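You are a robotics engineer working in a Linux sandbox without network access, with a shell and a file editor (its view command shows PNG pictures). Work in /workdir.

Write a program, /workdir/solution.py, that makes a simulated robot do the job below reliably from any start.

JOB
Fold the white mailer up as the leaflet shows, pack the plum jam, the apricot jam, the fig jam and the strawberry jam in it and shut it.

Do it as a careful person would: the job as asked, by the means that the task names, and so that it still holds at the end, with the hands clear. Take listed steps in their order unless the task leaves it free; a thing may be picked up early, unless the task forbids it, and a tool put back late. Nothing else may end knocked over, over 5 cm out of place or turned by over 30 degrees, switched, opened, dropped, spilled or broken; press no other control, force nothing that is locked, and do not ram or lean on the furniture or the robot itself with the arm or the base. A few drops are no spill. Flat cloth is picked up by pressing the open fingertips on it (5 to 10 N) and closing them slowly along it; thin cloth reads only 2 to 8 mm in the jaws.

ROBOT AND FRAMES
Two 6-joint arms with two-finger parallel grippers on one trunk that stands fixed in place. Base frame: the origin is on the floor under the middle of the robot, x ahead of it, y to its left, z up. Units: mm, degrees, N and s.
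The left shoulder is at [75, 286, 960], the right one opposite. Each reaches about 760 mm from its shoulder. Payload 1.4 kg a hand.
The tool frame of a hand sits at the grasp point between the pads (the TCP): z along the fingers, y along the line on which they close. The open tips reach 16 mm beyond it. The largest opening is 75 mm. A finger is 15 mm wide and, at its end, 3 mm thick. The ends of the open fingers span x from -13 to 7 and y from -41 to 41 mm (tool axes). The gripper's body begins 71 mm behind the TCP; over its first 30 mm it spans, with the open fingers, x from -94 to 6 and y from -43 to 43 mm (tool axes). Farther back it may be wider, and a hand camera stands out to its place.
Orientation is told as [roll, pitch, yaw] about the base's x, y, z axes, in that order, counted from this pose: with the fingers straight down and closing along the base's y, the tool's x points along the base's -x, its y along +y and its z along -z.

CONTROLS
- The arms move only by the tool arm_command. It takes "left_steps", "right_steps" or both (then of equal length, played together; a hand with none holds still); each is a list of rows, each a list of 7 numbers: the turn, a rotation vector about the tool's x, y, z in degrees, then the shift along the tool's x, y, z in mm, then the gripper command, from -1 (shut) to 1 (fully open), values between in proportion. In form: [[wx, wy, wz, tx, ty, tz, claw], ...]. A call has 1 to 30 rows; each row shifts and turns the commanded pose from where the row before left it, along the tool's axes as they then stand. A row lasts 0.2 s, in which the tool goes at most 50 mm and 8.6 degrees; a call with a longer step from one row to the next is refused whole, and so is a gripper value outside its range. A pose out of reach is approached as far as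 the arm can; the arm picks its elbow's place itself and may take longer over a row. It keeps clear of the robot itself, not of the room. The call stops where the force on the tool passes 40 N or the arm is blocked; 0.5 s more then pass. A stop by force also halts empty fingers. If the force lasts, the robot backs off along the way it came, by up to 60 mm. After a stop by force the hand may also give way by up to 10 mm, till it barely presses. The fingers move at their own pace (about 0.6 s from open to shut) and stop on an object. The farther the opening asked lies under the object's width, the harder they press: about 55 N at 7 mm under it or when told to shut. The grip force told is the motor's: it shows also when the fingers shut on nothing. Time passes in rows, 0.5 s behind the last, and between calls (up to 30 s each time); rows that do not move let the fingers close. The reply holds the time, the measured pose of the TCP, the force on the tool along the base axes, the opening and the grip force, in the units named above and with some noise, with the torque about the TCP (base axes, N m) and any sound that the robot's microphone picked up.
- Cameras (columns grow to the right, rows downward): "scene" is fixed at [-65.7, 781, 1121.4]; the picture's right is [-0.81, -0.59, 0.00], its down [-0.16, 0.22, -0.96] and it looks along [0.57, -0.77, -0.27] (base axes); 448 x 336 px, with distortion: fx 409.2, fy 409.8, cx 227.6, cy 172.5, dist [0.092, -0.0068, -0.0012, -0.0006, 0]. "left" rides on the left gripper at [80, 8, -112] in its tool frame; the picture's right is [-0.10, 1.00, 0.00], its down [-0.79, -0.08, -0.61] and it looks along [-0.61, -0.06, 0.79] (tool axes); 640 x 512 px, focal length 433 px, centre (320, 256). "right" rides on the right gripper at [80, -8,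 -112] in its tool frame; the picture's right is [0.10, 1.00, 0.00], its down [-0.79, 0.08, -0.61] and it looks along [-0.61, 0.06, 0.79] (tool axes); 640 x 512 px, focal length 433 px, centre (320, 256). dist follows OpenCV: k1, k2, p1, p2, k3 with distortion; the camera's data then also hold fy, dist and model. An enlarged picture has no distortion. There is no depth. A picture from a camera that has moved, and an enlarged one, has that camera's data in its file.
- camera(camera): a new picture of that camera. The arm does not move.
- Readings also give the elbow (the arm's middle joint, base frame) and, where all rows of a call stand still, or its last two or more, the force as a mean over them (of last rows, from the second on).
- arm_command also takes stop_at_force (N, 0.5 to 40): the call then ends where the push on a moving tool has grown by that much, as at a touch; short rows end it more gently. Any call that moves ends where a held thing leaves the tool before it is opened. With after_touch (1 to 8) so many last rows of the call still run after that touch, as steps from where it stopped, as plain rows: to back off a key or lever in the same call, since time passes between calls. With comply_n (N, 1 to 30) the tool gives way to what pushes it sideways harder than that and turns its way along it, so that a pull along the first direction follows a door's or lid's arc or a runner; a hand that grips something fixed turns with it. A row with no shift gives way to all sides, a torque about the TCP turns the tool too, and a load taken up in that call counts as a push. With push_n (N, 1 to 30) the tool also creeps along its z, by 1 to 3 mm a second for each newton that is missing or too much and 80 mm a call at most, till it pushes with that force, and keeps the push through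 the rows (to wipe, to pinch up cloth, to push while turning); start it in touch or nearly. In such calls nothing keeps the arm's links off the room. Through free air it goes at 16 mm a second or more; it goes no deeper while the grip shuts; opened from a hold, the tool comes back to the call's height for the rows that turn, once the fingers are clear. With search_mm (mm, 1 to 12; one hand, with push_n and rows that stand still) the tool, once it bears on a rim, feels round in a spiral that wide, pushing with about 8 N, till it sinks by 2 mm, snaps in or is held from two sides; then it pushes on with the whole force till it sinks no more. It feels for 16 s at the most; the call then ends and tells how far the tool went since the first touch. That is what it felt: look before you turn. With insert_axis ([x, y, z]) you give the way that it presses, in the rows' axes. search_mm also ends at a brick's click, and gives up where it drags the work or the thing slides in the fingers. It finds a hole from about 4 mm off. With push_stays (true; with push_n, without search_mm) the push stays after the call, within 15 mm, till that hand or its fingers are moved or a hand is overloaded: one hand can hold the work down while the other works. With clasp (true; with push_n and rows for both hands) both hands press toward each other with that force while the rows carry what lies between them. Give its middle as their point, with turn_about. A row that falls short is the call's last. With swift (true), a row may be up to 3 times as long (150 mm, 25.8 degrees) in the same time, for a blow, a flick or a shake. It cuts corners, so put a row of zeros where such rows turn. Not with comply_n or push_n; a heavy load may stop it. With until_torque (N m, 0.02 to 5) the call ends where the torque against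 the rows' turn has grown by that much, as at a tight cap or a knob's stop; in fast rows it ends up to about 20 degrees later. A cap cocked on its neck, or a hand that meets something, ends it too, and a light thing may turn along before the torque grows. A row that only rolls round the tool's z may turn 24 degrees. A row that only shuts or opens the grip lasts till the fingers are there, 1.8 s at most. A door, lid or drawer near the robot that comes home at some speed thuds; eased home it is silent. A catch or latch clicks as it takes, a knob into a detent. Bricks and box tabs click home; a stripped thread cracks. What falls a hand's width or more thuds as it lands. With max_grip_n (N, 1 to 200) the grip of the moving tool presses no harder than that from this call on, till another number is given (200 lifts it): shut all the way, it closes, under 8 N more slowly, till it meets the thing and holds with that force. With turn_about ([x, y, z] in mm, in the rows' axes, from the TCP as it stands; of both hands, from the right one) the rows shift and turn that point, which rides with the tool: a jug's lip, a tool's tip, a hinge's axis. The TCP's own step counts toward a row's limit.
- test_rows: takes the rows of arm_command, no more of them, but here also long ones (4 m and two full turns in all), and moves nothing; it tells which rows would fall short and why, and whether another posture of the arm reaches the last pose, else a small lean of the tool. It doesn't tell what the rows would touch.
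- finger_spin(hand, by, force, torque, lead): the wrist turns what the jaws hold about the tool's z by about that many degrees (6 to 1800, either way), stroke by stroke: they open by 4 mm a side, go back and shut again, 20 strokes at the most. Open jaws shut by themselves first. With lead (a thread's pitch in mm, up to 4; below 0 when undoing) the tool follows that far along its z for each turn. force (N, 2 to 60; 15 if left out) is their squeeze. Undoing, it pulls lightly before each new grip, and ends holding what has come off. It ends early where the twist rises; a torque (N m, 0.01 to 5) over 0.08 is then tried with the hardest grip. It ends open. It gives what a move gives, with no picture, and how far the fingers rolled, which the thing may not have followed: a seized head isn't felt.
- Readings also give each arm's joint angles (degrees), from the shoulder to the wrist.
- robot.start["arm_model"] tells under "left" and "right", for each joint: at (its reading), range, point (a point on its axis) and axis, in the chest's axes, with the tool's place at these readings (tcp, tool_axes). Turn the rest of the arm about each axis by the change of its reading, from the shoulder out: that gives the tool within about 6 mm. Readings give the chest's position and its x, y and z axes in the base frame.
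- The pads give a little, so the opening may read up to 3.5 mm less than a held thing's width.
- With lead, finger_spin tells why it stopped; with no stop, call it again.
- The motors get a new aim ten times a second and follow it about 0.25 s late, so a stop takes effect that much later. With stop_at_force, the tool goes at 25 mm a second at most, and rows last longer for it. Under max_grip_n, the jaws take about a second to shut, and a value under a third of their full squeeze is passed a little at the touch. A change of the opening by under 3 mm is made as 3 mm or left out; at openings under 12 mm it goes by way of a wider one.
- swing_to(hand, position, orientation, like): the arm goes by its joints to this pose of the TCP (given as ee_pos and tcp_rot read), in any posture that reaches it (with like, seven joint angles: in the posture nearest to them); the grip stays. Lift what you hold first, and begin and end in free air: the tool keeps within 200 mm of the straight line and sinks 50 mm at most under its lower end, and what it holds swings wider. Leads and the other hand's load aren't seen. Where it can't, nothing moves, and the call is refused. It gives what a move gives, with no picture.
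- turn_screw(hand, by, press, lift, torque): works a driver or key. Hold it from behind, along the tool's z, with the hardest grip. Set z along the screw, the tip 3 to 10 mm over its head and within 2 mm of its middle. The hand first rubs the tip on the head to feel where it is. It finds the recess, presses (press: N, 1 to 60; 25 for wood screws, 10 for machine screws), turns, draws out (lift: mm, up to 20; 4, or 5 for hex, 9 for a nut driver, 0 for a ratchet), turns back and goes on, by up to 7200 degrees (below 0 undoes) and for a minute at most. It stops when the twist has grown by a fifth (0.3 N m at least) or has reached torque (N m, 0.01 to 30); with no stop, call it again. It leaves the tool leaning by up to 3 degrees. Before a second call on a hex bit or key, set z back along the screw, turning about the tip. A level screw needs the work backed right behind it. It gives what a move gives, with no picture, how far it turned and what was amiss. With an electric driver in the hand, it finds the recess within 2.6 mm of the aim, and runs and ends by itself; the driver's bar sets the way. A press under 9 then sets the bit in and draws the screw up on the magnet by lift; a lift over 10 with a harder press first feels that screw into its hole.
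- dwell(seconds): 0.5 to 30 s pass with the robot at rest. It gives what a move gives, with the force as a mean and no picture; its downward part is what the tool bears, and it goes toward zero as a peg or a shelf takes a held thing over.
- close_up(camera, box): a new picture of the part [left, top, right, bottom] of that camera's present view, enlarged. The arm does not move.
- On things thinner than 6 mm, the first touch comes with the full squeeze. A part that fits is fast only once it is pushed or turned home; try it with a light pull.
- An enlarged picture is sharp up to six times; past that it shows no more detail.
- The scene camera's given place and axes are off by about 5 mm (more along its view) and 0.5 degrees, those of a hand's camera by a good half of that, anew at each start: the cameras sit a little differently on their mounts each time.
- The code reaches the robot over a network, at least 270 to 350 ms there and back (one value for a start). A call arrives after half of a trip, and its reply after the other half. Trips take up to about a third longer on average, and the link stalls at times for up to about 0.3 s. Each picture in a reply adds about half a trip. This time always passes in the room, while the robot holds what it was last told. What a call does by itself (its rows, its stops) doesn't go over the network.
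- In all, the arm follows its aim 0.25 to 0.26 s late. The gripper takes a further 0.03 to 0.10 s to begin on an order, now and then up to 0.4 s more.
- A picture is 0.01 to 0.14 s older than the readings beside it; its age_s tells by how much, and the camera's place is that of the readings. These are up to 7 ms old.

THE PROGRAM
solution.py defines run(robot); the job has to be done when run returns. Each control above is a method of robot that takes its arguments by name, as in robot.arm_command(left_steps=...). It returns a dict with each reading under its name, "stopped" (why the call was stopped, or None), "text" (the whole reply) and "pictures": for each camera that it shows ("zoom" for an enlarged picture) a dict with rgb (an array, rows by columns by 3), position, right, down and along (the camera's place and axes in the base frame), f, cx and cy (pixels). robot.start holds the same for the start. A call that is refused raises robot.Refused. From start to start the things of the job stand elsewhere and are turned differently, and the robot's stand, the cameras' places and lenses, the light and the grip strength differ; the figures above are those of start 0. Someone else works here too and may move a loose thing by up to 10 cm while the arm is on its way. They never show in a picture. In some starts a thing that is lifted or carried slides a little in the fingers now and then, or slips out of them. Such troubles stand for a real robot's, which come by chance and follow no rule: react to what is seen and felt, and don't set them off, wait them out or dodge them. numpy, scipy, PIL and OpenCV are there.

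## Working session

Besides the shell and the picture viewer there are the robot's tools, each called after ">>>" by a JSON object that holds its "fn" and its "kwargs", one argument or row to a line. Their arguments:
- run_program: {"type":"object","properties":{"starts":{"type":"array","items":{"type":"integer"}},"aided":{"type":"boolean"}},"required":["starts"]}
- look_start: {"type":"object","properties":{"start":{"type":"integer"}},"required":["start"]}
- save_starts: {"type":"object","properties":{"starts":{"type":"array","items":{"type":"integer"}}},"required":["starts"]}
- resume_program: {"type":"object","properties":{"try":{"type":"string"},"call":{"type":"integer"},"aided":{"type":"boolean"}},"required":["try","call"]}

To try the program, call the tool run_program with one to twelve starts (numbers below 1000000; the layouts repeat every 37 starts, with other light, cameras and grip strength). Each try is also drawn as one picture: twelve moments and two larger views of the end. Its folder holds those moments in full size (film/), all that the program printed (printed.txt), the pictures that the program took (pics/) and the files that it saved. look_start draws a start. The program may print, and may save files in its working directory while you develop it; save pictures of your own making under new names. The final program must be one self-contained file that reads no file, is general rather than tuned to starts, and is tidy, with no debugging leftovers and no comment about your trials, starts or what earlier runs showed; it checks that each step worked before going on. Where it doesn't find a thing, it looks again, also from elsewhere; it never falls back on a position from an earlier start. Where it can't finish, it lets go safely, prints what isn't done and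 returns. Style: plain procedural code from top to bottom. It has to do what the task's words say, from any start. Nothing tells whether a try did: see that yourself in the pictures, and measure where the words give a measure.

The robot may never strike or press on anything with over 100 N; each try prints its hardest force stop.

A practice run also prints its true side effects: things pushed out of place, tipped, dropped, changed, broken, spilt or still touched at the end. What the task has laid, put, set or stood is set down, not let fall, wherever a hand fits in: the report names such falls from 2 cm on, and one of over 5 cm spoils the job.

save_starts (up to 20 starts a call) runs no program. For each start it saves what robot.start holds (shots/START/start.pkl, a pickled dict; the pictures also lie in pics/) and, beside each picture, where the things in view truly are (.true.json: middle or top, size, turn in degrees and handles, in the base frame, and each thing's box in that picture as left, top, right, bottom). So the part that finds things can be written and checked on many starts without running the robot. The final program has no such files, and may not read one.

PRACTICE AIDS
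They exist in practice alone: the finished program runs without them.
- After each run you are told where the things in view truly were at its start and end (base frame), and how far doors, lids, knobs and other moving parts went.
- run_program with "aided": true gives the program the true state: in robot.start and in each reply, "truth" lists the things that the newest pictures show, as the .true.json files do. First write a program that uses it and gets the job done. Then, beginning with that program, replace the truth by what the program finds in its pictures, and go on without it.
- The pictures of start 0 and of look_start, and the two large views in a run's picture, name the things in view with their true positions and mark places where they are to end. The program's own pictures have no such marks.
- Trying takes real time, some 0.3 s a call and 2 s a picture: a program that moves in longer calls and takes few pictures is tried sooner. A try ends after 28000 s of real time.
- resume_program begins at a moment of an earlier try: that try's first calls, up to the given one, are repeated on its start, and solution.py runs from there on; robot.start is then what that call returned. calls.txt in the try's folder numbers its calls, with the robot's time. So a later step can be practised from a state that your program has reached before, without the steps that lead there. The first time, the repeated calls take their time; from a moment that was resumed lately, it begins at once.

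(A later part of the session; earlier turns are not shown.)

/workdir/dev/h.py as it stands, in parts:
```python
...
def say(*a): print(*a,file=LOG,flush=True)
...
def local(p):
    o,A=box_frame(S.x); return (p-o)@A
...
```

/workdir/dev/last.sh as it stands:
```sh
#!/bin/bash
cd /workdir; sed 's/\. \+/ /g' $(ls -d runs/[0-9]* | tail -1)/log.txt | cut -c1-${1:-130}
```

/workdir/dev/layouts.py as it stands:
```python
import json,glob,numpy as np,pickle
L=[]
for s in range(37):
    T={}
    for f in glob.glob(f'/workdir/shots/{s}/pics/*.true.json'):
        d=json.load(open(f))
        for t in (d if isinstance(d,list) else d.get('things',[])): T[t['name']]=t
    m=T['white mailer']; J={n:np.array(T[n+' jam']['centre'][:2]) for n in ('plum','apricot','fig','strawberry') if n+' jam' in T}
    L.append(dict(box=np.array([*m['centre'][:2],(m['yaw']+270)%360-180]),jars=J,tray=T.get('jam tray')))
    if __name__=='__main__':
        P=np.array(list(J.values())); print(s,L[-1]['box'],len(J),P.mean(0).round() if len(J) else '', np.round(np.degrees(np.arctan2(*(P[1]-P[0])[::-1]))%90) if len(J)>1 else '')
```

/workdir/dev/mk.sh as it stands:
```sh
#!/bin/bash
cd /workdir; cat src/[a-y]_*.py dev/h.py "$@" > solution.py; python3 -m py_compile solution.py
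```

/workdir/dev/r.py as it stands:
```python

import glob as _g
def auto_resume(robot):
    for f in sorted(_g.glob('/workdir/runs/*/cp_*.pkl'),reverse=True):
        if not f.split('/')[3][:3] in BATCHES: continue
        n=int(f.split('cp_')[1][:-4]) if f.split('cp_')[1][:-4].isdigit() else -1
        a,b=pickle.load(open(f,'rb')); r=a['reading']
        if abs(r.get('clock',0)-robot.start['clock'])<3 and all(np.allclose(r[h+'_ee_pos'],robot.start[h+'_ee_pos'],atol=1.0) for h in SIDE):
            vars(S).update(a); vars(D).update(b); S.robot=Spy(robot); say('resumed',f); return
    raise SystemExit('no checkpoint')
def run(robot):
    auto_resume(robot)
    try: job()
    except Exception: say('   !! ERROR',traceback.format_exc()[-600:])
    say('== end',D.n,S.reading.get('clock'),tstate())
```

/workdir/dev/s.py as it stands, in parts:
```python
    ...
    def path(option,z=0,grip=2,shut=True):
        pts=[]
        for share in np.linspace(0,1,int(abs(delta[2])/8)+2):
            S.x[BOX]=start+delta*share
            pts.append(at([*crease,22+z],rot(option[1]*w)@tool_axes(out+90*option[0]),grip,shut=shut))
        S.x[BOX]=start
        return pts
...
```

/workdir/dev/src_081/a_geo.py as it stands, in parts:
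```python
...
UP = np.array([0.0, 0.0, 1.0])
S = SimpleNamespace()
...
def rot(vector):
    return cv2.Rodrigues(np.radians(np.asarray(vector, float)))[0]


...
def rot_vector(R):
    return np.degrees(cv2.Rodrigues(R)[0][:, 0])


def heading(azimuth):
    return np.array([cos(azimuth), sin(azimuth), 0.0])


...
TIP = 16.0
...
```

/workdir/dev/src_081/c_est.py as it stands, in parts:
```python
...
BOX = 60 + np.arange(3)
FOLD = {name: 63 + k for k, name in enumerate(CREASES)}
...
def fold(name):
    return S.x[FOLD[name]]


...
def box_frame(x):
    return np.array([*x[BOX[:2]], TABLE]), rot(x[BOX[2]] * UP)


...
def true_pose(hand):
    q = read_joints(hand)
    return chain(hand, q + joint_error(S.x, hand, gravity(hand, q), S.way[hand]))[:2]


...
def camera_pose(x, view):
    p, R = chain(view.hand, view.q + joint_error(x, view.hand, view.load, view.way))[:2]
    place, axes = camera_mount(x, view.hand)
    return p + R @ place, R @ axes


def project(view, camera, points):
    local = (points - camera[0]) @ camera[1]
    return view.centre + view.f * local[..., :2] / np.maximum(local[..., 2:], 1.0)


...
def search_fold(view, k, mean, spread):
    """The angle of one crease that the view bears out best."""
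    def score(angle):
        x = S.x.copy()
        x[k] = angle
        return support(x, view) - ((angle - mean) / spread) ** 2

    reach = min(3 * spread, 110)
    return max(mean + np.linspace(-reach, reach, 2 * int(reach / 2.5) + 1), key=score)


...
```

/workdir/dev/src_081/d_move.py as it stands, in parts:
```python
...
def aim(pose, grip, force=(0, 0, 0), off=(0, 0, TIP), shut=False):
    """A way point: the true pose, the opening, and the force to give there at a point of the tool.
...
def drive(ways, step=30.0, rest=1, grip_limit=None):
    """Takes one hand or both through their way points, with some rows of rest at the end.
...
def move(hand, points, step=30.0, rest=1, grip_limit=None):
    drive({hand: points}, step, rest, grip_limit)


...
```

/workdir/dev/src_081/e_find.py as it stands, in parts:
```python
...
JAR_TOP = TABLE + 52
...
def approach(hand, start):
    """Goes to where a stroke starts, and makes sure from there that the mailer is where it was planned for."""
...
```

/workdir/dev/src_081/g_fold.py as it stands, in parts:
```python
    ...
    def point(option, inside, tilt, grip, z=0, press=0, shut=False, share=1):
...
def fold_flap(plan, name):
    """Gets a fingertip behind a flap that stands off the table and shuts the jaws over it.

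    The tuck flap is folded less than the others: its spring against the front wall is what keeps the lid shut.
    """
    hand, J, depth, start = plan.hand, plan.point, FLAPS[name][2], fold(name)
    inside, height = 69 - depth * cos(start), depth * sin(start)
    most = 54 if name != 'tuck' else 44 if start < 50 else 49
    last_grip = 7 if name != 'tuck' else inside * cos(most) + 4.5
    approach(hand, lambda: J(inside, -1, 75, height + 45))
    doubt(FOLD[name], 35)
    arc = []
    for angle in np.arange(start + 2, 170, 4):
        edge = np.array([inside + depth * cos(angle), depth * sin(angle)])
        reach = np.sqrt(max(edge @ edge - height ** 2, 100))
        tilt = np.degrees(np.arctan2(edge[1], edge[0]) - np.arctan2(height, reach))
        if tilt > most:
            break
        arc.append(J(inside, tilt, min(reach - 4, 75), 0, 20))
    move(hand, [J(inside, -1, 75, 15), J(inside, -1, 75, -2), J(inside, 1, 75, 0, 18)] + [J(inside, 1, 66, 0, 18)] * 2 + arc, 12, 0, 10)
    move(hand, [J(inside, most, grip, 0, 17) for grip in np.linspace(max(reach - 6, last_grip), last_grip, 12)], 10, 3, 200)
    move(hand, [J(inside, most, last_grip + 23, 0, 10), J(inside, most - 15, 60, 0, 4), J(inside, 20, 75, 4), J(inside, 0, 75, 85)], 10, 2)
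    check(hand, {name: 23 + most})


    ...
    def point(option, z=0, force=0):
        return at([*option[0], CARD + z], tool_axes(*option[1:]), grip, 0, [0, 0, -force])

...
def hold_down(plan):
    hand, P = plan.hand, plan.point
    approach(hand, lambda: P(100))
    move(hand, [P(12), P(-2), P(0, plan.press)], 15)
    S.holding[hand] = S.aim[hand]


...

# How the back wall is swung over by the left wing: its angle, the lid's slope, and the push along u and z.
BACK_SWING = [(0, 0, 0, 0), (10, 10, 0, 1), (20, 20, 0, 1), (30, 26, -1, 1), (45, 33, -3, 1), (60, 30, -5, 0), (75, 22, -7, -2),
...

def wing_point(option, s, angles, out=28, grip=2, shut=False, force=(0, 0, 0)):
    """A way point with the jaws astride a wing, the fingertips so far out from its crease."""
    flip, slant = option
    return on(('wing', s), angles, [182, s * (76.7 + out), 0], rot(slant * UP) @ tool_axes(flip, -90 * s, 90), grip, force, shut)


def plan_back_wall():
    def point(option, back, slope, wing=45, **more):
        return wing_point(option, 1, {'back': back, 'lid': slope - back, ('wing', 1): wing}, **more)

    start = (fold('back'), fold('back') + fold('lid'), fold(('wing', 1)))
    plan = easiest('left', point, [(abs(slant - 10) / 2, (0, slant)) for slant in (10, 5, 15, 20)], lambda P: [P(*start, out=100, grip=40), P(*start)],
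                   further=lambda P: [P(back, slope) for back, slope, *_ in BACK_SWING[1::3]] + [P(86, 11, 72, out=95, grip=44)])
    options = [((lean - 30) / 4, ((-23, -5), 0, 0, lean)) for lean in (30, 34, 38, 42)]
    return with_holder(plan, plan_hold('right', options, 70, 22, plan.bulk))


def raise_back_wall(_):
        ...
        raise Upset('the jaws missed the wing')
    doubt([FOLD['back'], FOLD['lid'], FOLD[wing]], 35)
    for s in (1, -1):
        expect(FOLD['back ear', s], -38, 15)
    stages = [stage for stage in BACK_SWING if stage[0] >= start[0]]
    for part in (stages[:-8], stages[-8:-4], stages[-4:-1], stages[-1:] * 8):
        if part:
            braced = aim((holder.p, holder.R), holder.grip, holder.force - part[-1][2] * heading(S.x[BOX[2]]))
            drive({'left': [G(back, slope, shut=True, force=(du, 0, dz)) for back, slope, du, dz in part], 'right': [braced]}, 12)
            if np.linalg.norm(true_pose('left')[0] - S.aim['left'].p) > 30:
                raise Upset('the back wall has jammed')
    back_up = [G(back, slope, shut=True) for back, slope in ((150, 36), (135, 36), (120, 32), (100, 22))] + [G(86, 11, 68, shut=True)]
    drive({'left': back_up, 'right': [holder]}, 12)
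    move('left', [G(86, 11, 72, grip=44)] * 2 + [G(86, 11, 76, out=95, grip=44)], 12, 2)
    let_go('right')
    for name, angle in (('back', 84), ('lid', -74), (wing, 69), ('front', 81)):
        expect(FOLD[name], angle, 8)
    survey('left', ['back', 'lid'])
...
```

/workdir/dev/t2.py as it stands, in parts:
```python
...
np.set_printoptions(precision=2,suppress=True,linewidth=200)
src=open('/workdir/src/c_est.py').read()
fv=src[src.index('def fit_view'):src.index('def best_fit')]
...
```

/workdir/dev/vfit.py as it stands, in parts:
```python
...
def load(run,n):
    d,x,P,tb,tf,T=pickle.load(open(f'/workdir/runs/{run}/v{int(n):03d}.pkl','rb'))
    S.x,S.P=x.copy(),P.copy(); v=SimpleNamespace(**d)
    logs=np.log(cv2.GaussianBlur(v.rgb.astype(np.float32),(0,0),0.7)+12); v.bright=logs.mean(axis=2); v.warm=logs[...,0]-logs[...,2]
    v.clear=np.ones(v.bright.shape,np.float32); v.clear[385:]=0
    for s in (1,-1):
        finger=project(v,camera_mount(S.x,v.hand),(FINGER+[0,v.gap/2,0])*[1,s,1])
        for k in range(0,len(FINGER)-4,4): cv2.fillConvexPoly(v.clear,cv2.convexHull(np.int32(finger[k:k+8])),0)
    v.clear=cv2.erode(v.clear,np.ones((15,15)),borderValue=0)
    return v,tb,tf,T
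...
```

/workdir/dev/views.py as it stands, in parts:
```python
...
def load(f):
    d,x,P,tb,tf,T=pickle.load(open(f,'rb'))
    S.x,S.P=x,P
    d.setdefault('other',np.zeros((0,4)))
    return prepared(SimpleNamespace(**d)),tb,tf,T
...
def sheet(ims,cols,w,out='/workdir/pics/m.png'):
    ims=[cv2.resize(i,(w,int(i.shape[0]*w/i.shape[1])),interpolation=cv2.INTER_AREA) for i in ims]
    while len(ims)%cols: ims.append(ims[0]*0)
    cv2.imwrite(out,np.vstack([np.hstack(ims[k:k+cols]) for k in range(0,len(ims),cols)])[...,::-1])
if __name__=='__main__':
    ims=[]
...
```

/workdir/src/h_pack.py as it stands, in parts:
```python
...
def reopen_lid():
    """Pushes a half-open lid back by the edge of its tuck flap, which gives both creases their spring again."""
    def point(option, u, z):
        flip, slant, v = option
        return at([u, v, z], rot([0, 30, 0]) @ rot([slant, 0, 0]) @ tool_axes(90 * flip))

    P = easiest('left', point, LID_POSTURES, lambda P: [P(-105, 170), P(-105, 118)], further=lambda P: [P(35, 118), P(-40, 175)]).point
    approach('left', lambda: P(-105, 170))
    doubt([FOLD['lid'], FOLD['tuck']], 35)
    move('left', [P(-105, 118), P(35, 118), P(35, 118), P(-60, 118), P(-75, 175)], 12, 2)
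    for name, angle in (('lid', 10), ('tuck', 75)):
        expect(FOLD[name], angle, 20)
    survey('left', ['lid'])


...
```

>>> {"fn": "resume_program", "kwargs": {
  "try": "085_start55",
  "call": 531,
  "aided": true
}}

```text
start 55: the program ran to its end; ended at 1547 s after 21 calls; force stops 0; side effects: none; picture: runs/086_start55/film.png
truly, at the start (base frame, mm): white mailer middle [278.0, 58.0, 771.0], turned -83.0 degrees; plum jam middle [507.0, -273.0, 799.0], turned 159.0 degrees; white mailer inside top [282.0, 59.0, 773.0], turned -83.0 degrees; apricot jam middle [439.0, -230.0, 799.0], turned 135.0 degrees; fig jam middle [396.0, -297.0, 799.0], turned 159.0 degrees; strawberry jam middle [463.0, -340.0, 799.0], turned 135.0 degrees; white mailer right outer wall middle [292.0, -61.0, 771.0], turned to -0.0 degrees (shut 90.0, open 0.0); white mailer front wall middle [190.0, 48.0, 771.0], turned to -0.0 degrees (shut 90.0, open 0.0); white mailer right front ear middle [204.0, -61.0, 771.0], turned to -0.0 degrees (shut 90.0, open 0.0); white mailer back wall middle [367.0, 68.0, 771.0], turned to -0.0 degrees (shut 90.0, open 0.0); white mailer right wall top middle [296.0, -96.0, 771.0], turned to 0.0 degrees (shut 90.0, open 0.0); white mailer right back ear middle [378.0, -41.0, 771.0], turned to 0.0 degrees (shut 90.0, open 0.0); white mailer right inner wall middle [300.0, -130.0, 771.0], turned to 0.0 degrees (shut 90.0, open 0.0); white mailer left outer wall middle [265.0, 178.0, 771.0], turned to -0.0 degrees (shut 90.0, open 0.0); white mailer left front ear middle [179.0, 158.0, 771.0], turned to -0.0 degrees (shut 90.0, open 0.0); jam tray middle [451.0, -285.0, 776.0], turned 147.0 degrees
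truly, at the end (base frame, mm): white mailer left wall top middle [377.0, 187.0, 835.0], turned to 87.0 degrees (shut 90.0, open 0.0); white mailer left lid wing middle [384.0, 184.0, 809.0], turned to 89.1 degrees (shut 90.0, open 0.0); white mailer lid middle [447.0, 139.0, 832.0], turned to 91.5 degrees (shut 90.0, open 0.0); white mailer left inner wall middle [380.0, 185.0, 804.0], turned to 92.4 degrees (shut 90.0, open 0.0); white mailer left outer wall middle [374.0, 189.0, 803.0], turned to 89.6 degrees (shut 90.0, open 0.0); white mailer back wall middle [479.0, 185.0, 803.0], turned to 90.9 degrees (shut 90.0, open 0.0); white mailer tuck flap middle [415.0, 93.0, 802.0], turned to 88.1 degrees (shut 90.0, open 0.0); white mailer front wall middle [413.0, 91.0, 803.0], turned to 89.3 degrees (shut 90.0, open 0.0); white mailer right wall top middle [516.0, 89.0, 835.0], turned to 84.4 degrees (shut 90.0, open 0.0); white mailer right inner wall middle [513.0, 92.0, 804.0], turned to 94.9 degrees (shut 90.0, open 0.0); white mailer right outer wall middle [519.0, 87.0, 803.0], turned to 89.6 degrees (shut 90.0, open 0.0); jam tray middle [451.0, -285.0, 776.0], turned 147.0 degrees; mailer leaflet middle [746.0, 75.0, 903.0], turned -93.0 degrees
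truly, parts that move: white mailer right outer wall turns from 90 (shut) to 0 (open) degrees: -0 at the start, -0 to 89.6 on the way, 89.6 at the end; white mailer front wall turns from 90 (shut) to 0 (open) degrees: -0 at the start, -0 to 90.8 on the way, 89.3 at the end; white mailer right front ear turns from 90 (shut) to 0 (open) degrees: -0 at the start, -0 to -0 on the way, -0 at the end; white mailer back wall turns from 90 (shut) to 0 (open) degrees: -0 at the start, -0 to 91.2 on the way, 90.9 at the end; white mailer right wall top turns from 90 (shut) to 0 (open) degrees: 0 at the start, 0 to 84.7 on the way, 84.4 at the end; white mailer right back ear turns from 90 (shut) to 0 (open) degrees: 0 at the start, 0 to 0 on the way, 0 at the end; white mailer right inner wall turns from 90 (shut) to 0 (open) degrees: 0 at the start, 0 to 94.9 on the way, 94.9 at the end; white mailer left outer wall turns from 90 (shut) to 0 (open) degrees: -0 at the start, -0 to 89.6 on the way, 89.6 at the end
```

```bash
cd /workdir; dev/last.sh | tail -42
```

```text
resumed /workdir/runs/085_start55/cp_531.pkl
== 531 t1480 shut_lid 1 [433 137 55.]
== 531 t1480 reopen_lid [433 137 55.]
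  fit 533 l [1.0]  moved [1 0 1.] off [-6 6 1.] wL=94~2/88WRONG
  fit 537 l [0.72]  moved [-4 -1 -0.] off [-4 9 1.] lid=26~0/25 tuck=74~2/70 wL=94~1/88WRONG
  fit 539 l [0.95]  moved [-3 1 -1.] off [-2 10 1.] wL=94~2/88WRONG
   541  l [-10 -2 116.] F [-1 -2 2.] g 31.9 2 wL=88 lid=52 wR=93 tuck=117 B[439 130 54.]
   542  l [-27 0 79.] F [-1 1 3.] g 44.0 2 wL=89 lid=74 wR=93 tuck=102 B[439 130 54.]
   543  l [-74 11 61.] F [ 1 -1 2.] g 74.8 1 wL=89 lid=90 wR=93 tuck=90 B[439 130 54.]
   544  l [-72 13 54.] F [-3 9 22.] g 74.8 1 wL=89 lid=92 wR=93 tuck=88 B[439 130 54.]
  fit 547 l [0.91]  moved [-7 2 0.] off [ 4 16 2.] lid=132~1/92WRONG tuck=72~2/88WRONG
  fit 549 l [0.93]  moved [0 2 1.] off [-1 6 1.] lid=118~19/92 tuck=72~2/88WRONG
  fit 552 l [0.88]  moved [-1 -1 0.] off [-2 7 1.] lid=88~40/92 tuck=72~2/88WRONG
  lid seen at 93.0 wL=89 lid=92 wR=93 tuck=88 B[446 138 55.]
== end 552 1546.7 wL=89 lid=92 wR=93 tuck=88 B[446 138 55.]
```

```bash
cd /workdir; python3 - <<'E'
p='src/h_pack.py'; s=open(p).read()
s=s.replace("further=lambda P: [P(35, 118), P(-40, 175)]","further=lambda P: [P(55, 118), P(-40, 175)]").replace("P(35, 118), P(35, 118), P(-60, 118)","P(55, 118), P(55, 118), P(-60, 118)")
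open(p,'w').write(s)
p='src/g_fold.py'; s=open(p).read()
s=s.replace("else 44 if start < 50 else 49","else 47 if start < 50 else 49")
open(p,'w').write(s)
p='src/c_est.py'; s=open(p).read()
s=s.replace("    return max(mean + np.linspace(-reach, reach, 2 * int(reach / 2.5) + 1), key=score)","    angles = mean + np.linspace(-reach, reach, 2 * int(reach / 2.5) + 1)\n    return max(np.minimum(angles, 92) if k == FOLD['lid'] else angles, key=score)")
open(p,'w').write(s)
E
cat > dev/j.py <<'E'
BATCHES=['081']
STAGES=[(10, 10, 0, 1), (20, 20, 0, 1), (30, 26, -1, 1), (45, 33, -3, 1), (60, 30, -5, 0), (75, 22, -7, -2), (90, 15, -9, -3), (105, 14, -9, -4), (120, 19, -8, -6)]
GRIP=200
def job():
    plan = plan_back_wall()
    G, wing = plan.point, ('wing', 1)
    hold_down(plan.holder)
    holder = S.holding['right']
    start = (fold('back'), fold('back') + fold('lid'), fold(wing))
    approach('left', lambda: G(*start, out=100, grip=40))
    move('left', [G(*start, grip=40)], 15)
    move('left', [G(*start, shut=True)], 10, 3, GRIP)
    for back, slope, du, dz in STAGES:
        braced = aim((holder.p, holder.R), holder.grip, holder.force - du * heading(S.x[BOX[2]]))
        w=G(back, slope, shut=True, force=(du, 0, dz))
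        drive({'left': [w], 'right': [braced]}, 12, 0)
        A=box_frame(S.x)[1]
        say('   want',back,slope,local(w.p+TIP*w.R[:,2]).round(),'turn',(rot_vector(true_pose('left')[1]@w.R.T)@A).round())
E
dev/mk.sh dev/r.py dev/j.py; ls runs/081_start90/cp_24*
```

```text
runs/081_start90/cp_244.pkl
```

>>> {"fn": "resume_program", "kwargs": {
  "try": "081_start90",
  "call": 244,
  "aided": true
}}

```text
start 90: the program ran to its end; ended at 731 s after 18 calls; force stops 0; side effects: jam box is still touched; jam box left dust is still touched; picture: runs/087_start90/film.png
truly, at the start (base frame, mm): white mailer middle [446.0, 113.0, 771.0], turned -78.0 degrees; plum jam middle [574.0, -175.0, 799.0], turned -173.0 degrees; white mailer inside top [450.0, 114.0, 773.0], turned -78.0 degrees; apricot jam middle [494.0, -168.0, 799.0], turned 163.0 degrees; fig jam middle [488.0, -248.0, 799.0], turned -173.0 degrees; strawberry jam middle [568.0, -254.0, 799.0], turned 163.0 degrees; white mailer front wall middle [359.0, 95.0, 771.0], turned to 0.0 degrees (shut 90.0, open 0.0); white mailer right front ear middle [382.0, -13.0, 771.0], turned to -0.0 degrees (shut 90.0, open 0.0); white mailer left front ear middle [338.0, 203.0, 771.0], turned to -0.0 degrees (shut 90.0, open 0.0); white mailer right outer wall middle [470.0, -5.0, 771.0], turned to -0.0 degrees (shut 90.0, open 0.0); white mailer right wall top middle [477.0, -39.0, 771.0], turned to 0.0 degrees (shut 90.0, open 0.0); white mailer left outer wall middle [421.0, 230.0, 771.0], turned to -0.0 degrees (shut 90.0, open 0.0); white mailer right inner wall middle [484.0, -72.0, 771.0], turned to 0.0 degrees (shut 90.0, open 0.0); jam tray middle [531.0, -211.0,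 776.0], turned 175.0 degrees; white mailer left wall top middle [414.0, 265.0, 771.0], turned to 0.0 degrees (shut 90.0, open 0.0); white mailer back wall middle [533.0, 131.0, 771.0], turned to -0.0 degrees (shut 90.0, open 0.0)
truly, at the end (base frame, mm): white mailer middle [390.0, 158.0, 771.0], turned -67.0 degrees; plum jam middle [574.0, -175.0, 799.0], turned -173.0 degrees; white mailer inside top [394.0, 159.0, 773.0], turned -67.0 degrees; white mailer left lid wing middle [414.0, 269.0, 853.0], turned to 44.9 degrees (shut 90.0, open 0.0); white mailer front wall middle [333.0, 134.0, 802.0], turned to 81.6 degrees (shut 90.0, open 0.0); white mailer back wall middle [425.0, 172.0, 796.0], turned to 130.0 degrees (shut 90.0, open 0.0); white mailer left back ear middle [383.0, 274.0, 795.0], turned to 0.2 degrees (shut 90.0, open 0.0); white mailer right front ear middle [361.0, 31.0, 799.0], turned to -35.5 degrees (shut 90.0, open 0.0); white mailer lid middle [455.0, 185.0, 838.0], turned to -111.5 degrees (shut 90.0, open 0.0); white mailer right outer wall middle [437.0, 47.0, 772.0], turned to 0.1 degrees (shut 90.0, open 0.0); white mailer left front ear middle [279.0, 226.0, 799.0], turned to -35.5 degrees (shut 90.0, open 0.0); white mailer left outer wall middle [344.0, 268.0, 772.0], turned to 0.1 degrees (shut 90.0, open 0.0); white mailer tuck flap middle [508.0, 207.0, 883.0], turned to 61.8 degrees (shut 90.0, open 0.0); white mailer left wall top middle [331.0, 301.0, 772.0], turned to -0.5 degrees (shut 90.0, open 0.0); white mailer left inner wall middle [318.0, 330.0, 782.0], turned to 20.9 degrees (shut 90.0, open 0.0); white mailer right lid wing middle [478.0, 112.0, 860.0], turned to 91.3 degrees (shut 90.0, open 0.0)
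truly, parts that move: white mailer front wall turns from 90 (shut) to 0 (open) degrees: 0 at the start, 0 to 158.9 on the way, 81.6 at the end; white mailer right front ear turns from 90 (shut) to 0 (open) degrees: -0 at the start, -62.9 to 0.7 on the way, -35.5 at the end; white mailer left front ear turns from 90 (shut) to 0 (open) degrees: -0 at the start, -62.9 to 0.1 on the way, -35.5 at the end; white mailer right outer wall turns from 90 (shut) to 0 (open) degrees: -0 at the start, -0.1 to 0.5 on the way, 0.1 at the end; white mailer right wall top turns from 90 (shut) to 0 (open) degrees: 0 at the start, 0 to 2.5 on the way, -0 at the end; white mailer left outer wall turns from 90 (shut) to 0 (open) degrees: -0 at the start, -0.8 to 0.1 on the way, 0.1 at the end; white mailer right inner wall turns from 90 (shut) to 0 (open) degrees: 0 at the start, 0 to 46.7 on the way, 18.9 at the end; white mailer left wall top turns from 90 (shut) to 0 (open) degrees: 0 at the start, -0.7 to 1.1 on the way, -0.5 at the end
```

```bash
cd /workdir; dev/last.sh 220 | sed 's/fe[LR]=[-0-9]* //g; s/tuck=[0-9]* //; s/g [0-9.]* [0-9]* r .*g [0-9.]* [0-9]* //'
```

```text
resumed /workdir/runs/081_start90/cp_244.pkl
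== 244 t688 hold_down r 14 [(-23, -5), 0, 0, 30] [384 161 22.]
   247  r [-22 -5 102.] F [-3 -2 -0.] g 70.0 0 front=89 B[391 156 21.]
  fit 248 r [0.93]  moved [-7 -1 -1.] off [-2 8 1.] feL=-40~15/-36
   249  r [-31 -9 -4.] F [-1 -1 25.] g 69.8 0 front=81 B[391 156 21.]
   250  l [188 77 102.] F [-5 1 -0.] g 40.0 0 front=81 wL=88 B[391 156 21.]
  fit 251 l [0.98]  moved [-4 -0 1.] off [3 9 1.] front=88~2/81WRONG feL=-40~15/-36
   252  l [183 77 28.] F [ 0 -0 1.] g 40.0 0 front=81 wL=88 B[392 156 21.]
   253  l [183 77 27.] F [-2 1 2.] g 2.1 57 front=81 wL=88 B[392 156 21.]
   254  l [176 97 40.] F [ 1 -2 -2.] front=81 back=10 wL=45 B[391 156 21.]
   want 10 10 [177 96 43.] turn [1 1 0.]
   255  l [167 97 59.] F [ 2 -2 -4.] front=81 back=18 wL=45 lid=2 B[391 156 21.]
   want 20 20 [168 96 63.] turn [0 1 0.]
   256  l [158 98 73.] F [ 3 -2 -4.] front=81 back=25 wL=45 B[391 156 22.] tilt1 z772.0
   want 30 26 [159 96 78.] turn [0 1 0.]
   257  l [143 97 91.] F [ 4 -1 -5.] front=81 back=38 wL=46 lid=-5 B[391 156 22.] tilt1 z772.0
   want 45 33 [143 96 96.] turn [1 0 1.]
   258  l [137 98 101.] F [ 5 -2 -5.] front=84 back=42 wL=46 lid=-12 B[391 157 22.] tilt4 z775.0
   want 60 30 [132 96 104.] turn [ 1 -1 0.]
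   259  l [132 99 101.] F [ 5 -1 -3.] front=85 back=48 wL=46 lid=-22 B[390 157 22.] tilt3 z775.0
   want 75 22 [123 96 104.] turn [ 2 -3 -0.]
   260  l [125 100 97.] F [ 7 -0 3.] front=82 back=62 wL=46 lid=-38 B[390 158 23.]
   want 90 15 [112 96 99.] turn [ 3 -5 -1.]
   261  l [108 99 98.] F [ 9 5 12.] front=82 back=76 wL=45 lid=-51 B[390 158 23.]
   want 105 14 [96 96 96.] turn [ 1 -5 -1.]
   262  l [ 61 100 84.] F [4 3 4.] front=82 back=130 wL=45 lid=-111 B[390 158 23.]
   want 120 19 [78 96 95.] turn [ 1 4 -1.]
== end 262 730.6 front=82 back=130 wL=45 lid=-111 B[390 158 23.]
```

```bash
cd /workdir; cat > dev/j.py <<'E'
BATCHES=['081']
STAGES=[[(10, 10, 0, 1,0), (20, 20, 0, 1,0), (30, 26, -1, 1,0), (45, 33, -3, 1,2), (60, 30, -6, 1,6)],[(75, 22, -9, 1,11), (90, 15, -11, 0,14)], [(105, 14, -11, -2,12)], [(120, 19, -8, -6,5)],[(135, 26, -6, -9,0), (148, 32, -4, -12,0), (160, 36, -2, -15,0)]]
GRIP=38
def job():
    plan = plan_back_wall()
    G, wing = plan.point, ('wing', 1)
    hold_down(plan.holder)
    holder = S.holding['right']
    start = (fold('back'), fold('back') + fold('lid'), fold(wing))
    approach('left', lambda: G(*start, out=100, grip=40))
    move('left', [G(*start, grip=40)], 15)
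    move('left', [G(*start, shut=True)], 10, 6, GRIP)
    for part in STAGES:
        braced = aim((holder.p, holder.R), holder.grip, holder.force - part[-1][2] * heading(S.x[BOX[2]]))
        ws=[]
        for back, slope, du, dz, lead in part:
            w=G(back, slope, shut=True, force=(du, 0, dz)); w2=G(back,slope-lead)
            w.p=w.p+(w.R-w2.R)@[0,0,6]; w.R=w2.R; ws.append(w)
        drive({'left': ws, 'right': [braced]}, 12, 0)
        A=box_frame(S.x)[1]
        say('   want',back,slope,local(w.p+TIP*w.R[:,2]).round(),'turn',(rot_vector(true_pose('left')[1]@w.R.T)@A).round())
E
dev/mk.sh dev/r.py dev/j.py; cat > dev/bw.sh <<'E'
/workdir/dev/last.sh 220 | sed 's/fe[LR]=[-0-9]* //g; s/tuck=[0-9]* //; s/g [0-9.]* \([0-9]*\) r .*g [0-9.]* [0-9]* /\1 /' | tail -${1:-12}
E
chmod +x dev/bw.sh
```

```text
(no output)
```

>>> {"fn": "resume_program", "kwargs": {
  "try": "081_start90",
  "call": 244,
  "aided": true
}}

```text
start 90: the program ran to its end; ended at 731 s after 14 calls; force stops 0; side effects: jam box is still touched; jam box left dust is still touched; jam box front is still touched; picture: runs/088_start90/film.png
truly, at the start (base frame, mm): white mailer middle [446.0, 113.0, 771.0], turned -78.0 degrees; plum jam middle [574.0, -175.0, 799.0], turned -173.0 degrees; white mailer inside top [450.0, 114.0, 773.0], turned -78.0 degrees; apricot jam middle [494.0, -168.0, 799.0], turned 163.0 degrees; fig jam middle [488.0, -248.0, 799.0], turned -173.0 degrees; strawberry jam middle [568.0, -254.0, 799.0], turned 163.0 degrees; white mailer front wall middle [359.0, 95.0, 771.0], turned to 0.0 degrees (shut 90.0, open 0.0); white mailer right front ear middle [382.0, -13.0, 771.0], turned to -0.0 degrees (shut 90.0, open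 0.0); white mailer left front ear middle [338.0, 203.0, 771.0], turned to -0.0 degrees (shut 90.0, open 0.0); white mailer right outer wall middle [470.0, -5.0, 771.0], turned to -0.0 degrees (shut 90.0, open 0.0); white mailer right wall top middle [477.0, -39.0, 771.0], turned to 0.0 degrees (shut 90.0, open 0.0); white mailer left outer wall middle [421.0, 230.0, 771.0], turned to -0.0 degrees (shut 90.0, open 0.0); white mailer right inner wall middle [484.0, -72.0, 771.0], turned to 0.0 degrees (shut 90.0, open 0.0); jam tray middle [531.0, -211.0, 776.0], turned 175.0 degrees; white mailer left wall top middle [414.0, 265.0, 771.0], turned to 0.0 degrees (shut 90.0, open 0.0); white mailer back wall middle [533.0, 131.0, 771.0], turned to -0.0 degrees (shut 90.0, open 0.0)
truly, at the end (base frame, mm): white mailer middle [392.0, 160.0, 771.0], turned -65.0 degrees; plum jam middle [574.0, -175.0, 799.0], turned -173.0 degrees; white mailer left lid wing middle [391.0, 262.0, 843.0], turned to 44.0 degrees (shut 90.0, open 0.0); white mailer front wall middle [335.0, 134.0, 802.0], turned to 80.3 degrees (shut 90.0, open 0.0); white mailer left back ear middle [384.0, 270.0, 801.0], turned to -45.3 degrees (shut 90.0, open 0.0); white mailer back wall middle [418.0, 172.0, 786.0], turned to 152.6 degrees (shut 90.0, open 0.0); white mailer lid middle [437.0, 181.0, 829.0], turned to -122.1 degrees (shut 90.0, open 0.0); white mailer left outer wall middle [342.0, 269.0, 772.0], turned to 0.1 degrees (shut 90.0, open 0.0); white mailer left wall top middle [327.0, 300.0, 772.0], turned to -0.5 degrees (shut 90.0, open 0.0); white mailer right front ear middle [366.0, 31.0, 799.0], turned to -35.7 degrees (shut 90.0, open 0.0); white mailer right lid wing middle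 [459.0, 106.0, 849.0], turned to 91.3 degrees (shut 90.0, open 0.0); white mailer left inner wall middle [314.0, 330.0, 782.0], turned to 20.9 degrees (shut 90.0, open 0.0); white mailer right outer wall middle [442.0, 51.0, 771.0], turned to 0.0 degrees (shut 90.0, open 0.0); white mailer left front ear middle [277.0, 224.0, 799.0], turned to -35.5 degrees (shut 90.0, open 0.0); white mailer tuck flap middle [480.0, 200.0, 885.0], turned to 61.8 degrees (shut 90.0, open 0.0); jam tray middle [531.0, -211.0, 776.0], turned 175.0 degrees
truly, parts that move: white mailer front wall turns from 90 (shut) to 0 (open) degrees: 0 at the start, 0 to 88.7 on the way, 80.3 at the end; white mailer right front ear turns from 90 (shut) to 0 (open) degrees: -0 at the start, -36.4 to -0 on the way, -35.7 at the end; white mailer left front ear turns from 90 (shut) to 0 (open) degrees: -0 at the start, -35.5 to -0 on the way, -35.5 at the end; white mailer right outer wall turns from 90 (shut) to 0 (open) degrees: -0 at the start, -0 to 0.7 on the way, 0 at the end; white mailer right wall top turns from 90 (shut) to 0 (open) degrees: 0 at the start, 0 to 0 on the way, -0 at the end; white mailer left outer wall turns from 90 (shut) to 0 (open) degrees: -0 at the start, -0 to 0.1 on the way, 0.1 at the end; white mailer right inner wall turns from 90 (shut) to 0 (open) degrees: 0 at the start, 0 to 18.9 on the way, 18.9 at the end; white mailer left wall top turns from 90 (shut) to 0 (open) degrees: 0 at the start, -0.5 to 0 on the way, -0.5 at the end
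```

```bash
cd /workdir; dev/bw.sh
```

```text
   253  l [183 77 27.] F [-4 3 -0.] g 2.3 35 front=81 wL=88 B[392 156 21.]
   254  l [138 95 99.] F [ 6 -1 -6.] 37 front=85 back=40 wL=46 lid=-13 B[392 157 22.] tilt4 z776.0
   want 60 30 [132 96 103.] turn [ 2 -2 -1.]
   255  l [108 101 91.] F [ 4 0 -2.] 36 front=80 back=86 wL=46 lid=-77 B[392 159 24.]
   want 90 15 [110 96 99.] turn [ 2 -2 -2.]
   256  l [ 83 102 86.] F [ 6 2 -3.] 36 front=80 back=110 wL=47 lid=-103 B[392 160 25.]
   want 105 14 [95 96 96.] turn [ 2 1 -2.]
   257  l [ 57 102 81.] F [4 5 4.] 36 front=80 back=133 wL=46 lid=-116 B[392 160 25.]
   want 120 19 [77 96 94.] turn [ 3 4 -1.]
   258  l [ 33 102 68.] F [-0 12 21.] 38 front=80 back=150 iL=21 beL=-38 wL=44 lid=-120 wR=91 B[392 160 25.]
   want 160 36 [36 96 75.] turn [0 4 3.]
== end 258 730.9 front=80 back=150 iL=21 beL=-38 wL=44 lid=-120 wR=91 B[392 160 25.]
```

```bash
cd /workdir; python3 - <<'E'
p='src/g_fold.py'; s=open(p).read()
a=s.index("# How the back wall is swung"); b=s.index("def wing_point")
s=s[:a]+'''# How the back wall is swung over by the left wing: its angle, the lid's slope, how far the wrist leads that slope,
# and the push along u and z. The lead bends the lid's crease early, or wall and lid would jam in a straight line.
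BACK_SWING = [(0, 0, 0, 0, 0), (10, 10, 0, 0, 1), (20, 20, 0, 0, 1), (30, 26, 0, -1, 1), (45, 33, 2, -3, 1), (60, 30, 6, -6, 1),
              (75, 22, 11, -9, 1), (90, 15, 14, -11, 0), (105, 14, 10, -9, -2), (120, 19, 3, -7, -5), (135, 26, 0, -6, -9),
              (148, 32, 0, -4, -12), (160, 36, 0, -2, -15), (166, 38, 0, -1, -18)]


'''+s[b:]
s=s.replace('''    def point(option, back, slope, wing=45, **more):
        return wing_point(option, 1, {'back': back, 'lid': slope - back, ('wing', 1): wing}, **more)
''','''    def point(option, back, slope, wing=45, lead=0, **more):
        result = wing_point(option, 1, {'back': back, 'lid': slope - back, ('wing', 1): wing}, **more)
        result.R = rot(lead * heading(S.x[BOX[2]] + 90)) @ result.R
        return result
''')
s=s.replace("further=lambda P: [P(back, slope) for back, slope, *_ in BACK_SWING[1::3]] + [P(86, 11, 72, out=95, grip=44)])",
            "further=lambda P: [P(*stage[:2], lead=stage[2]) for stage in BACK_SWING[1::3]] + [P(86, 11, 72, out=95, grip=44)])")
s=s.replace("holder.force - part[-1][2] * heading","holder.force - part[-1][3] * heading")
s=s.replace("drive({'left': [G(back, slope, shut=True, force=(du, 0, dz)) for back, slope, du, dz in part], 'right': [braced]}, 12)",
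            "way = [G(back, slope, lead=lead, shut=True, force=(du, 0, dz)) for back, slope, lead, du, dz in part]\n            drive({'left': way, 'right': [braced]}, 12)")
s=s.replace("- S.aim['left'].p) > 30:","- S.aim['left'].p) > 34:")
open(p,'w').write(s)
E
python3 - <<'E'
import pickle,glob,re,collections
d=pickle.load(open('/workdir/runs/081_start46/v376.pkl','rb'))
print(d[5]['plum jam'], d[5].get('jam tray'))
c=collections.Counter()
for f in glob.glob('/workdir/runs/0*/log.txt'):
    t=open(f).read(); n=len(re.findall(r'^  lids ',t,re.M))
    if n and glob.glob(f[:-7]+'v*.pkl'): c[int(f.split('start')[1].split('/')[0])]+=n
print(len(c),sorted(c.items()))
E
cat dev/dry.py | head -40; ls dev
```

```text
{'name': 'plum jam', 'centre': [544.0, -131.0, 799.0], 'size': [45.0, 44.0, 46.0], 'yaw': 47.0, 'tilt': 0, 'foot_top_z': [776.0, 822.0]} {'name': 'jam tray', 'centre': [554.0, -76.0, 776.0], 'size': [180.0, 180.0, 12.0], 'yaw': 35.0, 'tilt': 0, 'foot_top_z': [770.0, 782.0]}
24 [(0, 10), (1, 2), (2, 20), (5, 11), (8, 10), (12, 9), (26, 2), (35, 10), (38, 10), (42, 11), (44, 11), (46, 27), (49, 9), (53, 10), (55, 9), (56, 9), (58, 2), (63, 10), (68, 11), (81, 2), (83, 14), (87, 9), (90, 9), (95, 11)]
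"""dry run on the layouts against a fake robot that goes where it is told"""
import sys,os,time,numpy as np
sys.path.insert(0,'/workdir/dev')
from layouts import L
from scipy.spatial.transform import Rotation as Ro
src=open('/workdir/solution.py').read(); os.chdir('/tmp'); exec(src)
LOG=open('/dev/null','w') if not os.environ.get('V') else sys.stdout
st=checkpoint=lambda *a,**k: None
class Fake:
    Refused=KeyError
    def __init__(s):
        s.start=dict(text='',pictures=dict(scene={}),left_ee_pos=[266,68,984],right_ee_pos=[238,-486,983])
        for h in SIDE: s.start.update({h+'_tcp_rot':[0,0,0],h+'_finger_gap':75,h+'_contact_force':[0,0,0],h+'_ft_torque':[0,0,0],h+'_finger_force':8})
        s.t=0
    def arm_command(s,**k):
        s.t+=1.1+.2*max([len(v) for v in k.values() if isinstance(v,list)]+[0])
        r=dict(s.start,stopped=None,text='click',clock=s.t)
        for h in SIDE:
            a=S.aim[h]; r[h+'_ee_pos']=a.p; r[h+'_tcp_rot']=Ro.from_matrix(a.R@tool_axes(0)).as_euler('xyz',degrees=True); r[h+'_finger_gap']=a.grip
        return r
    swing_to=arm_command
look=lambda h: None
def see(v):
    for n,k in FOLD.items(): expect(k,fold(n),0)
    return True
lids_in=lambda v,m,*a,**k: [np.array(m[:2],float)]
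def look_round():
    l=L[K]; S.x[BOX]=l['box']; c=card_points(S.x)[:,0]; S.edge=EDGE.get(K,c.min()+float(os.environ.get('E',30))); S.far=max(c.max()+25,S.edge+445); S.jars=list(l['jars'].values()); S.tray=tray_under(S.jars)
EDGE={0: 236, 1: 186, 2: 286, 3: 286, 4: 336, 5: 286, 6: 286, 7: 236, 8: 336, 9: 286, 10: 236, 11: 286, 12: 186, 13: 336, 14: 186, 15: 236, 16: 336, 17: 336, 18: 186, 19: 236, 20: 336, 21: 336, 22: 336, 23: 286, 24: 236, 25: 236, 26: 236, 27: 336, 28: 336, 29: 286, 30: 336, 31: 336, 32: 336, 33: 286, 34: 286, 35: 286, 36: 286}
OUT=[]
def note(n):
    def f(*a,**k):
        p=[x for x in a if isinstance(x,SimpleNamespace)]
        if n in('drag','slide'): OUT.append('>'+'s'*(n=='slide')+','.join(f'{v:.0f}' for v in a[0]))
        elif n=='recover': OUT.append('RECOVER')
        elif p and p[0].score<5: OUT.append(f"{n[:6]}{p[0].hand[0]}{nm(a[1]) if len(a)>1 else ''}:{p[0].score:.0f}")
    return f
check_lid=lambda: None
for n in 'slide drag lift_flap fold_flap press_flap hold_down grip_wall fold_ear roll_over recover'.split(): _wrap(n,note(n))
_wrap('plan_jar',None,lambda r,*a: r.score<5 and OUT.append(f'jar:{r.score:.0f}'))
base.py
bf.py
bf2.py
bw.sh
cal1.py
cal2.py
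cal3.py
card.py
comp.py
dry.py
e1.py
e10.py
e11.py
e2.py
e3.py
e4.py
e5.py
e6.py
e7.py
e8.py
e9.py
edges.py
ftest.py
g.sh
h.py
j.py
jtest.py
kin.py
kinfit.py
l.sh
last.sh
lay.py
layouts.py
map.py
mk.sh
mont.py
off.py
ov.py
r.py
rect.py
roll.sh
s.py
s_old.py
src_079
src_081
src_old
src_v2
t1.py
t2.py
t3.py
t4.py
t5.py
top.py
vfit.py
views.py
vis0.py
vtest.py
x.py
```

```bash
cd /workdir; cat > dev/jdata.py <<'E'
"""dataset of views in which lids were looked for"""
import sys,re; sys.path.insert(0,'/workdir/dev')
from views import *
def dataset():
    out=[];seen=set()
    for f in sorted(glob.glob('/workdir/runs/[0-9]*/log.txt'),reverse=True):
        d=f[:-7]; k=int(d.split('start')[1][:-1])
        for n in re.findall(r'^  lids (\d+)',open(f).read(),re.M):
            p=d+f'v{int(n):03d}.pkl'
            if os.path.exists(p) and p not in seen: seen.add(p); out.append((k,int(n),p))
    return out
def truth_lids(tb,T):
    R=rot((S.x[BOX[2]]-tb[2])*UP*0)[:2,:2]
    return np.array([(np.array(t['centre'][:2])-tb[:2])@R.T+S.x[BOX[:2]] for n,t in T.items() if n.endswith(' jam') and 'centre' in t and t['centre'][2]<805]).reshape(-1,2)
if __name__=='__main__':
    ims={}
    for k,n,p in dataset():
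        if k not in ims:
            v,tb,tf,T=load(p); L=truth_lids(tb,T)
            if not len(L): continue
            c=project(v,camera_pose(S.x,v),np.array([[*L.mean(0),JAR_TOP-15]]))[0]
            im=cv2.getRectSubPix(v.rgb,(240,200),tuple(map(float,c))); cv2.putText(im,str(k),(5,25),0,.8,(255,0,0),2); ims[k]=im
    sheet([ims[k] for k in sorted(ims)],6,240); print(len(dataset()))
E
python3 dev/jdata.py
```

```text
238
```

View /workdir/pics/m.png

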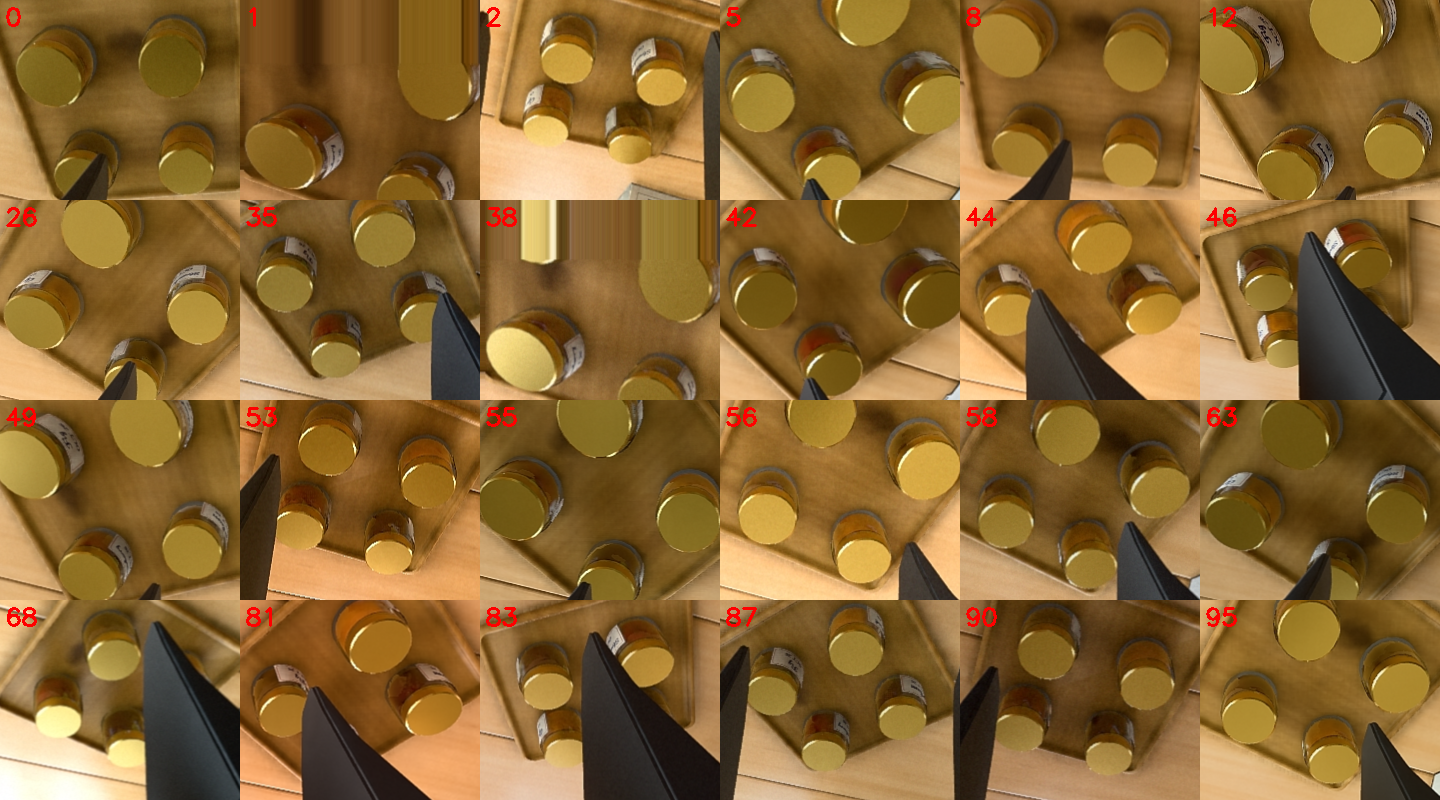

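```bash
cd /workdir; ls; ls dev src; wc -l src/*.py; cat dev/mk.sh
```

```text
__pycache__
dev
pics
runs
shots
solution.py
src
start0
summ.py
dev:
base.py
bf.py
bf2.py
bw.sh
cal1.py
cal2.py
cal3.py
card.py
comp.py
dry.py
e1.py
e10.py
e11.py
e2.py
e3.py
e4.py
e5.py
e6.py
e7.py
e8.py
e9.py
edges.py
ftest.py
g.sh
h.py
j.py
jdata.py
jtest.py
kin.py
kinfit.py
l.sh
last.sh
lay.py
layouts.py
map.py
mk.sh
mont.py
off.py
ov.py
r.py
rect.py
roll.sh
s.py
s_old.py
src_079
src_081
src_old
src_v2
t1.py
t2.py
t3.py
t4.py
t5.py
top.py
vfit.py
views.py
vis0.py
vtest.py
x.py

src:
a_geo.py
b_card.py
c_est.py
d_move.py
e_find.py
f_place.py
g_fold.py
h_pack.py
  149 src/a_geo.py
   98 src/b_card.py
  387 src/c_est.py
  256 src/d_move.py
  191 src/e_find.py
  163 src/f_place.py
  454 src/g_fold.py
  262 src/h_pack.py
 1960 total
#!/bin/bash
cd /workdir; cat src/[a-y]_*.py dev/h.py "$@" > solution.py; python3 -m py_compile solution.py
```

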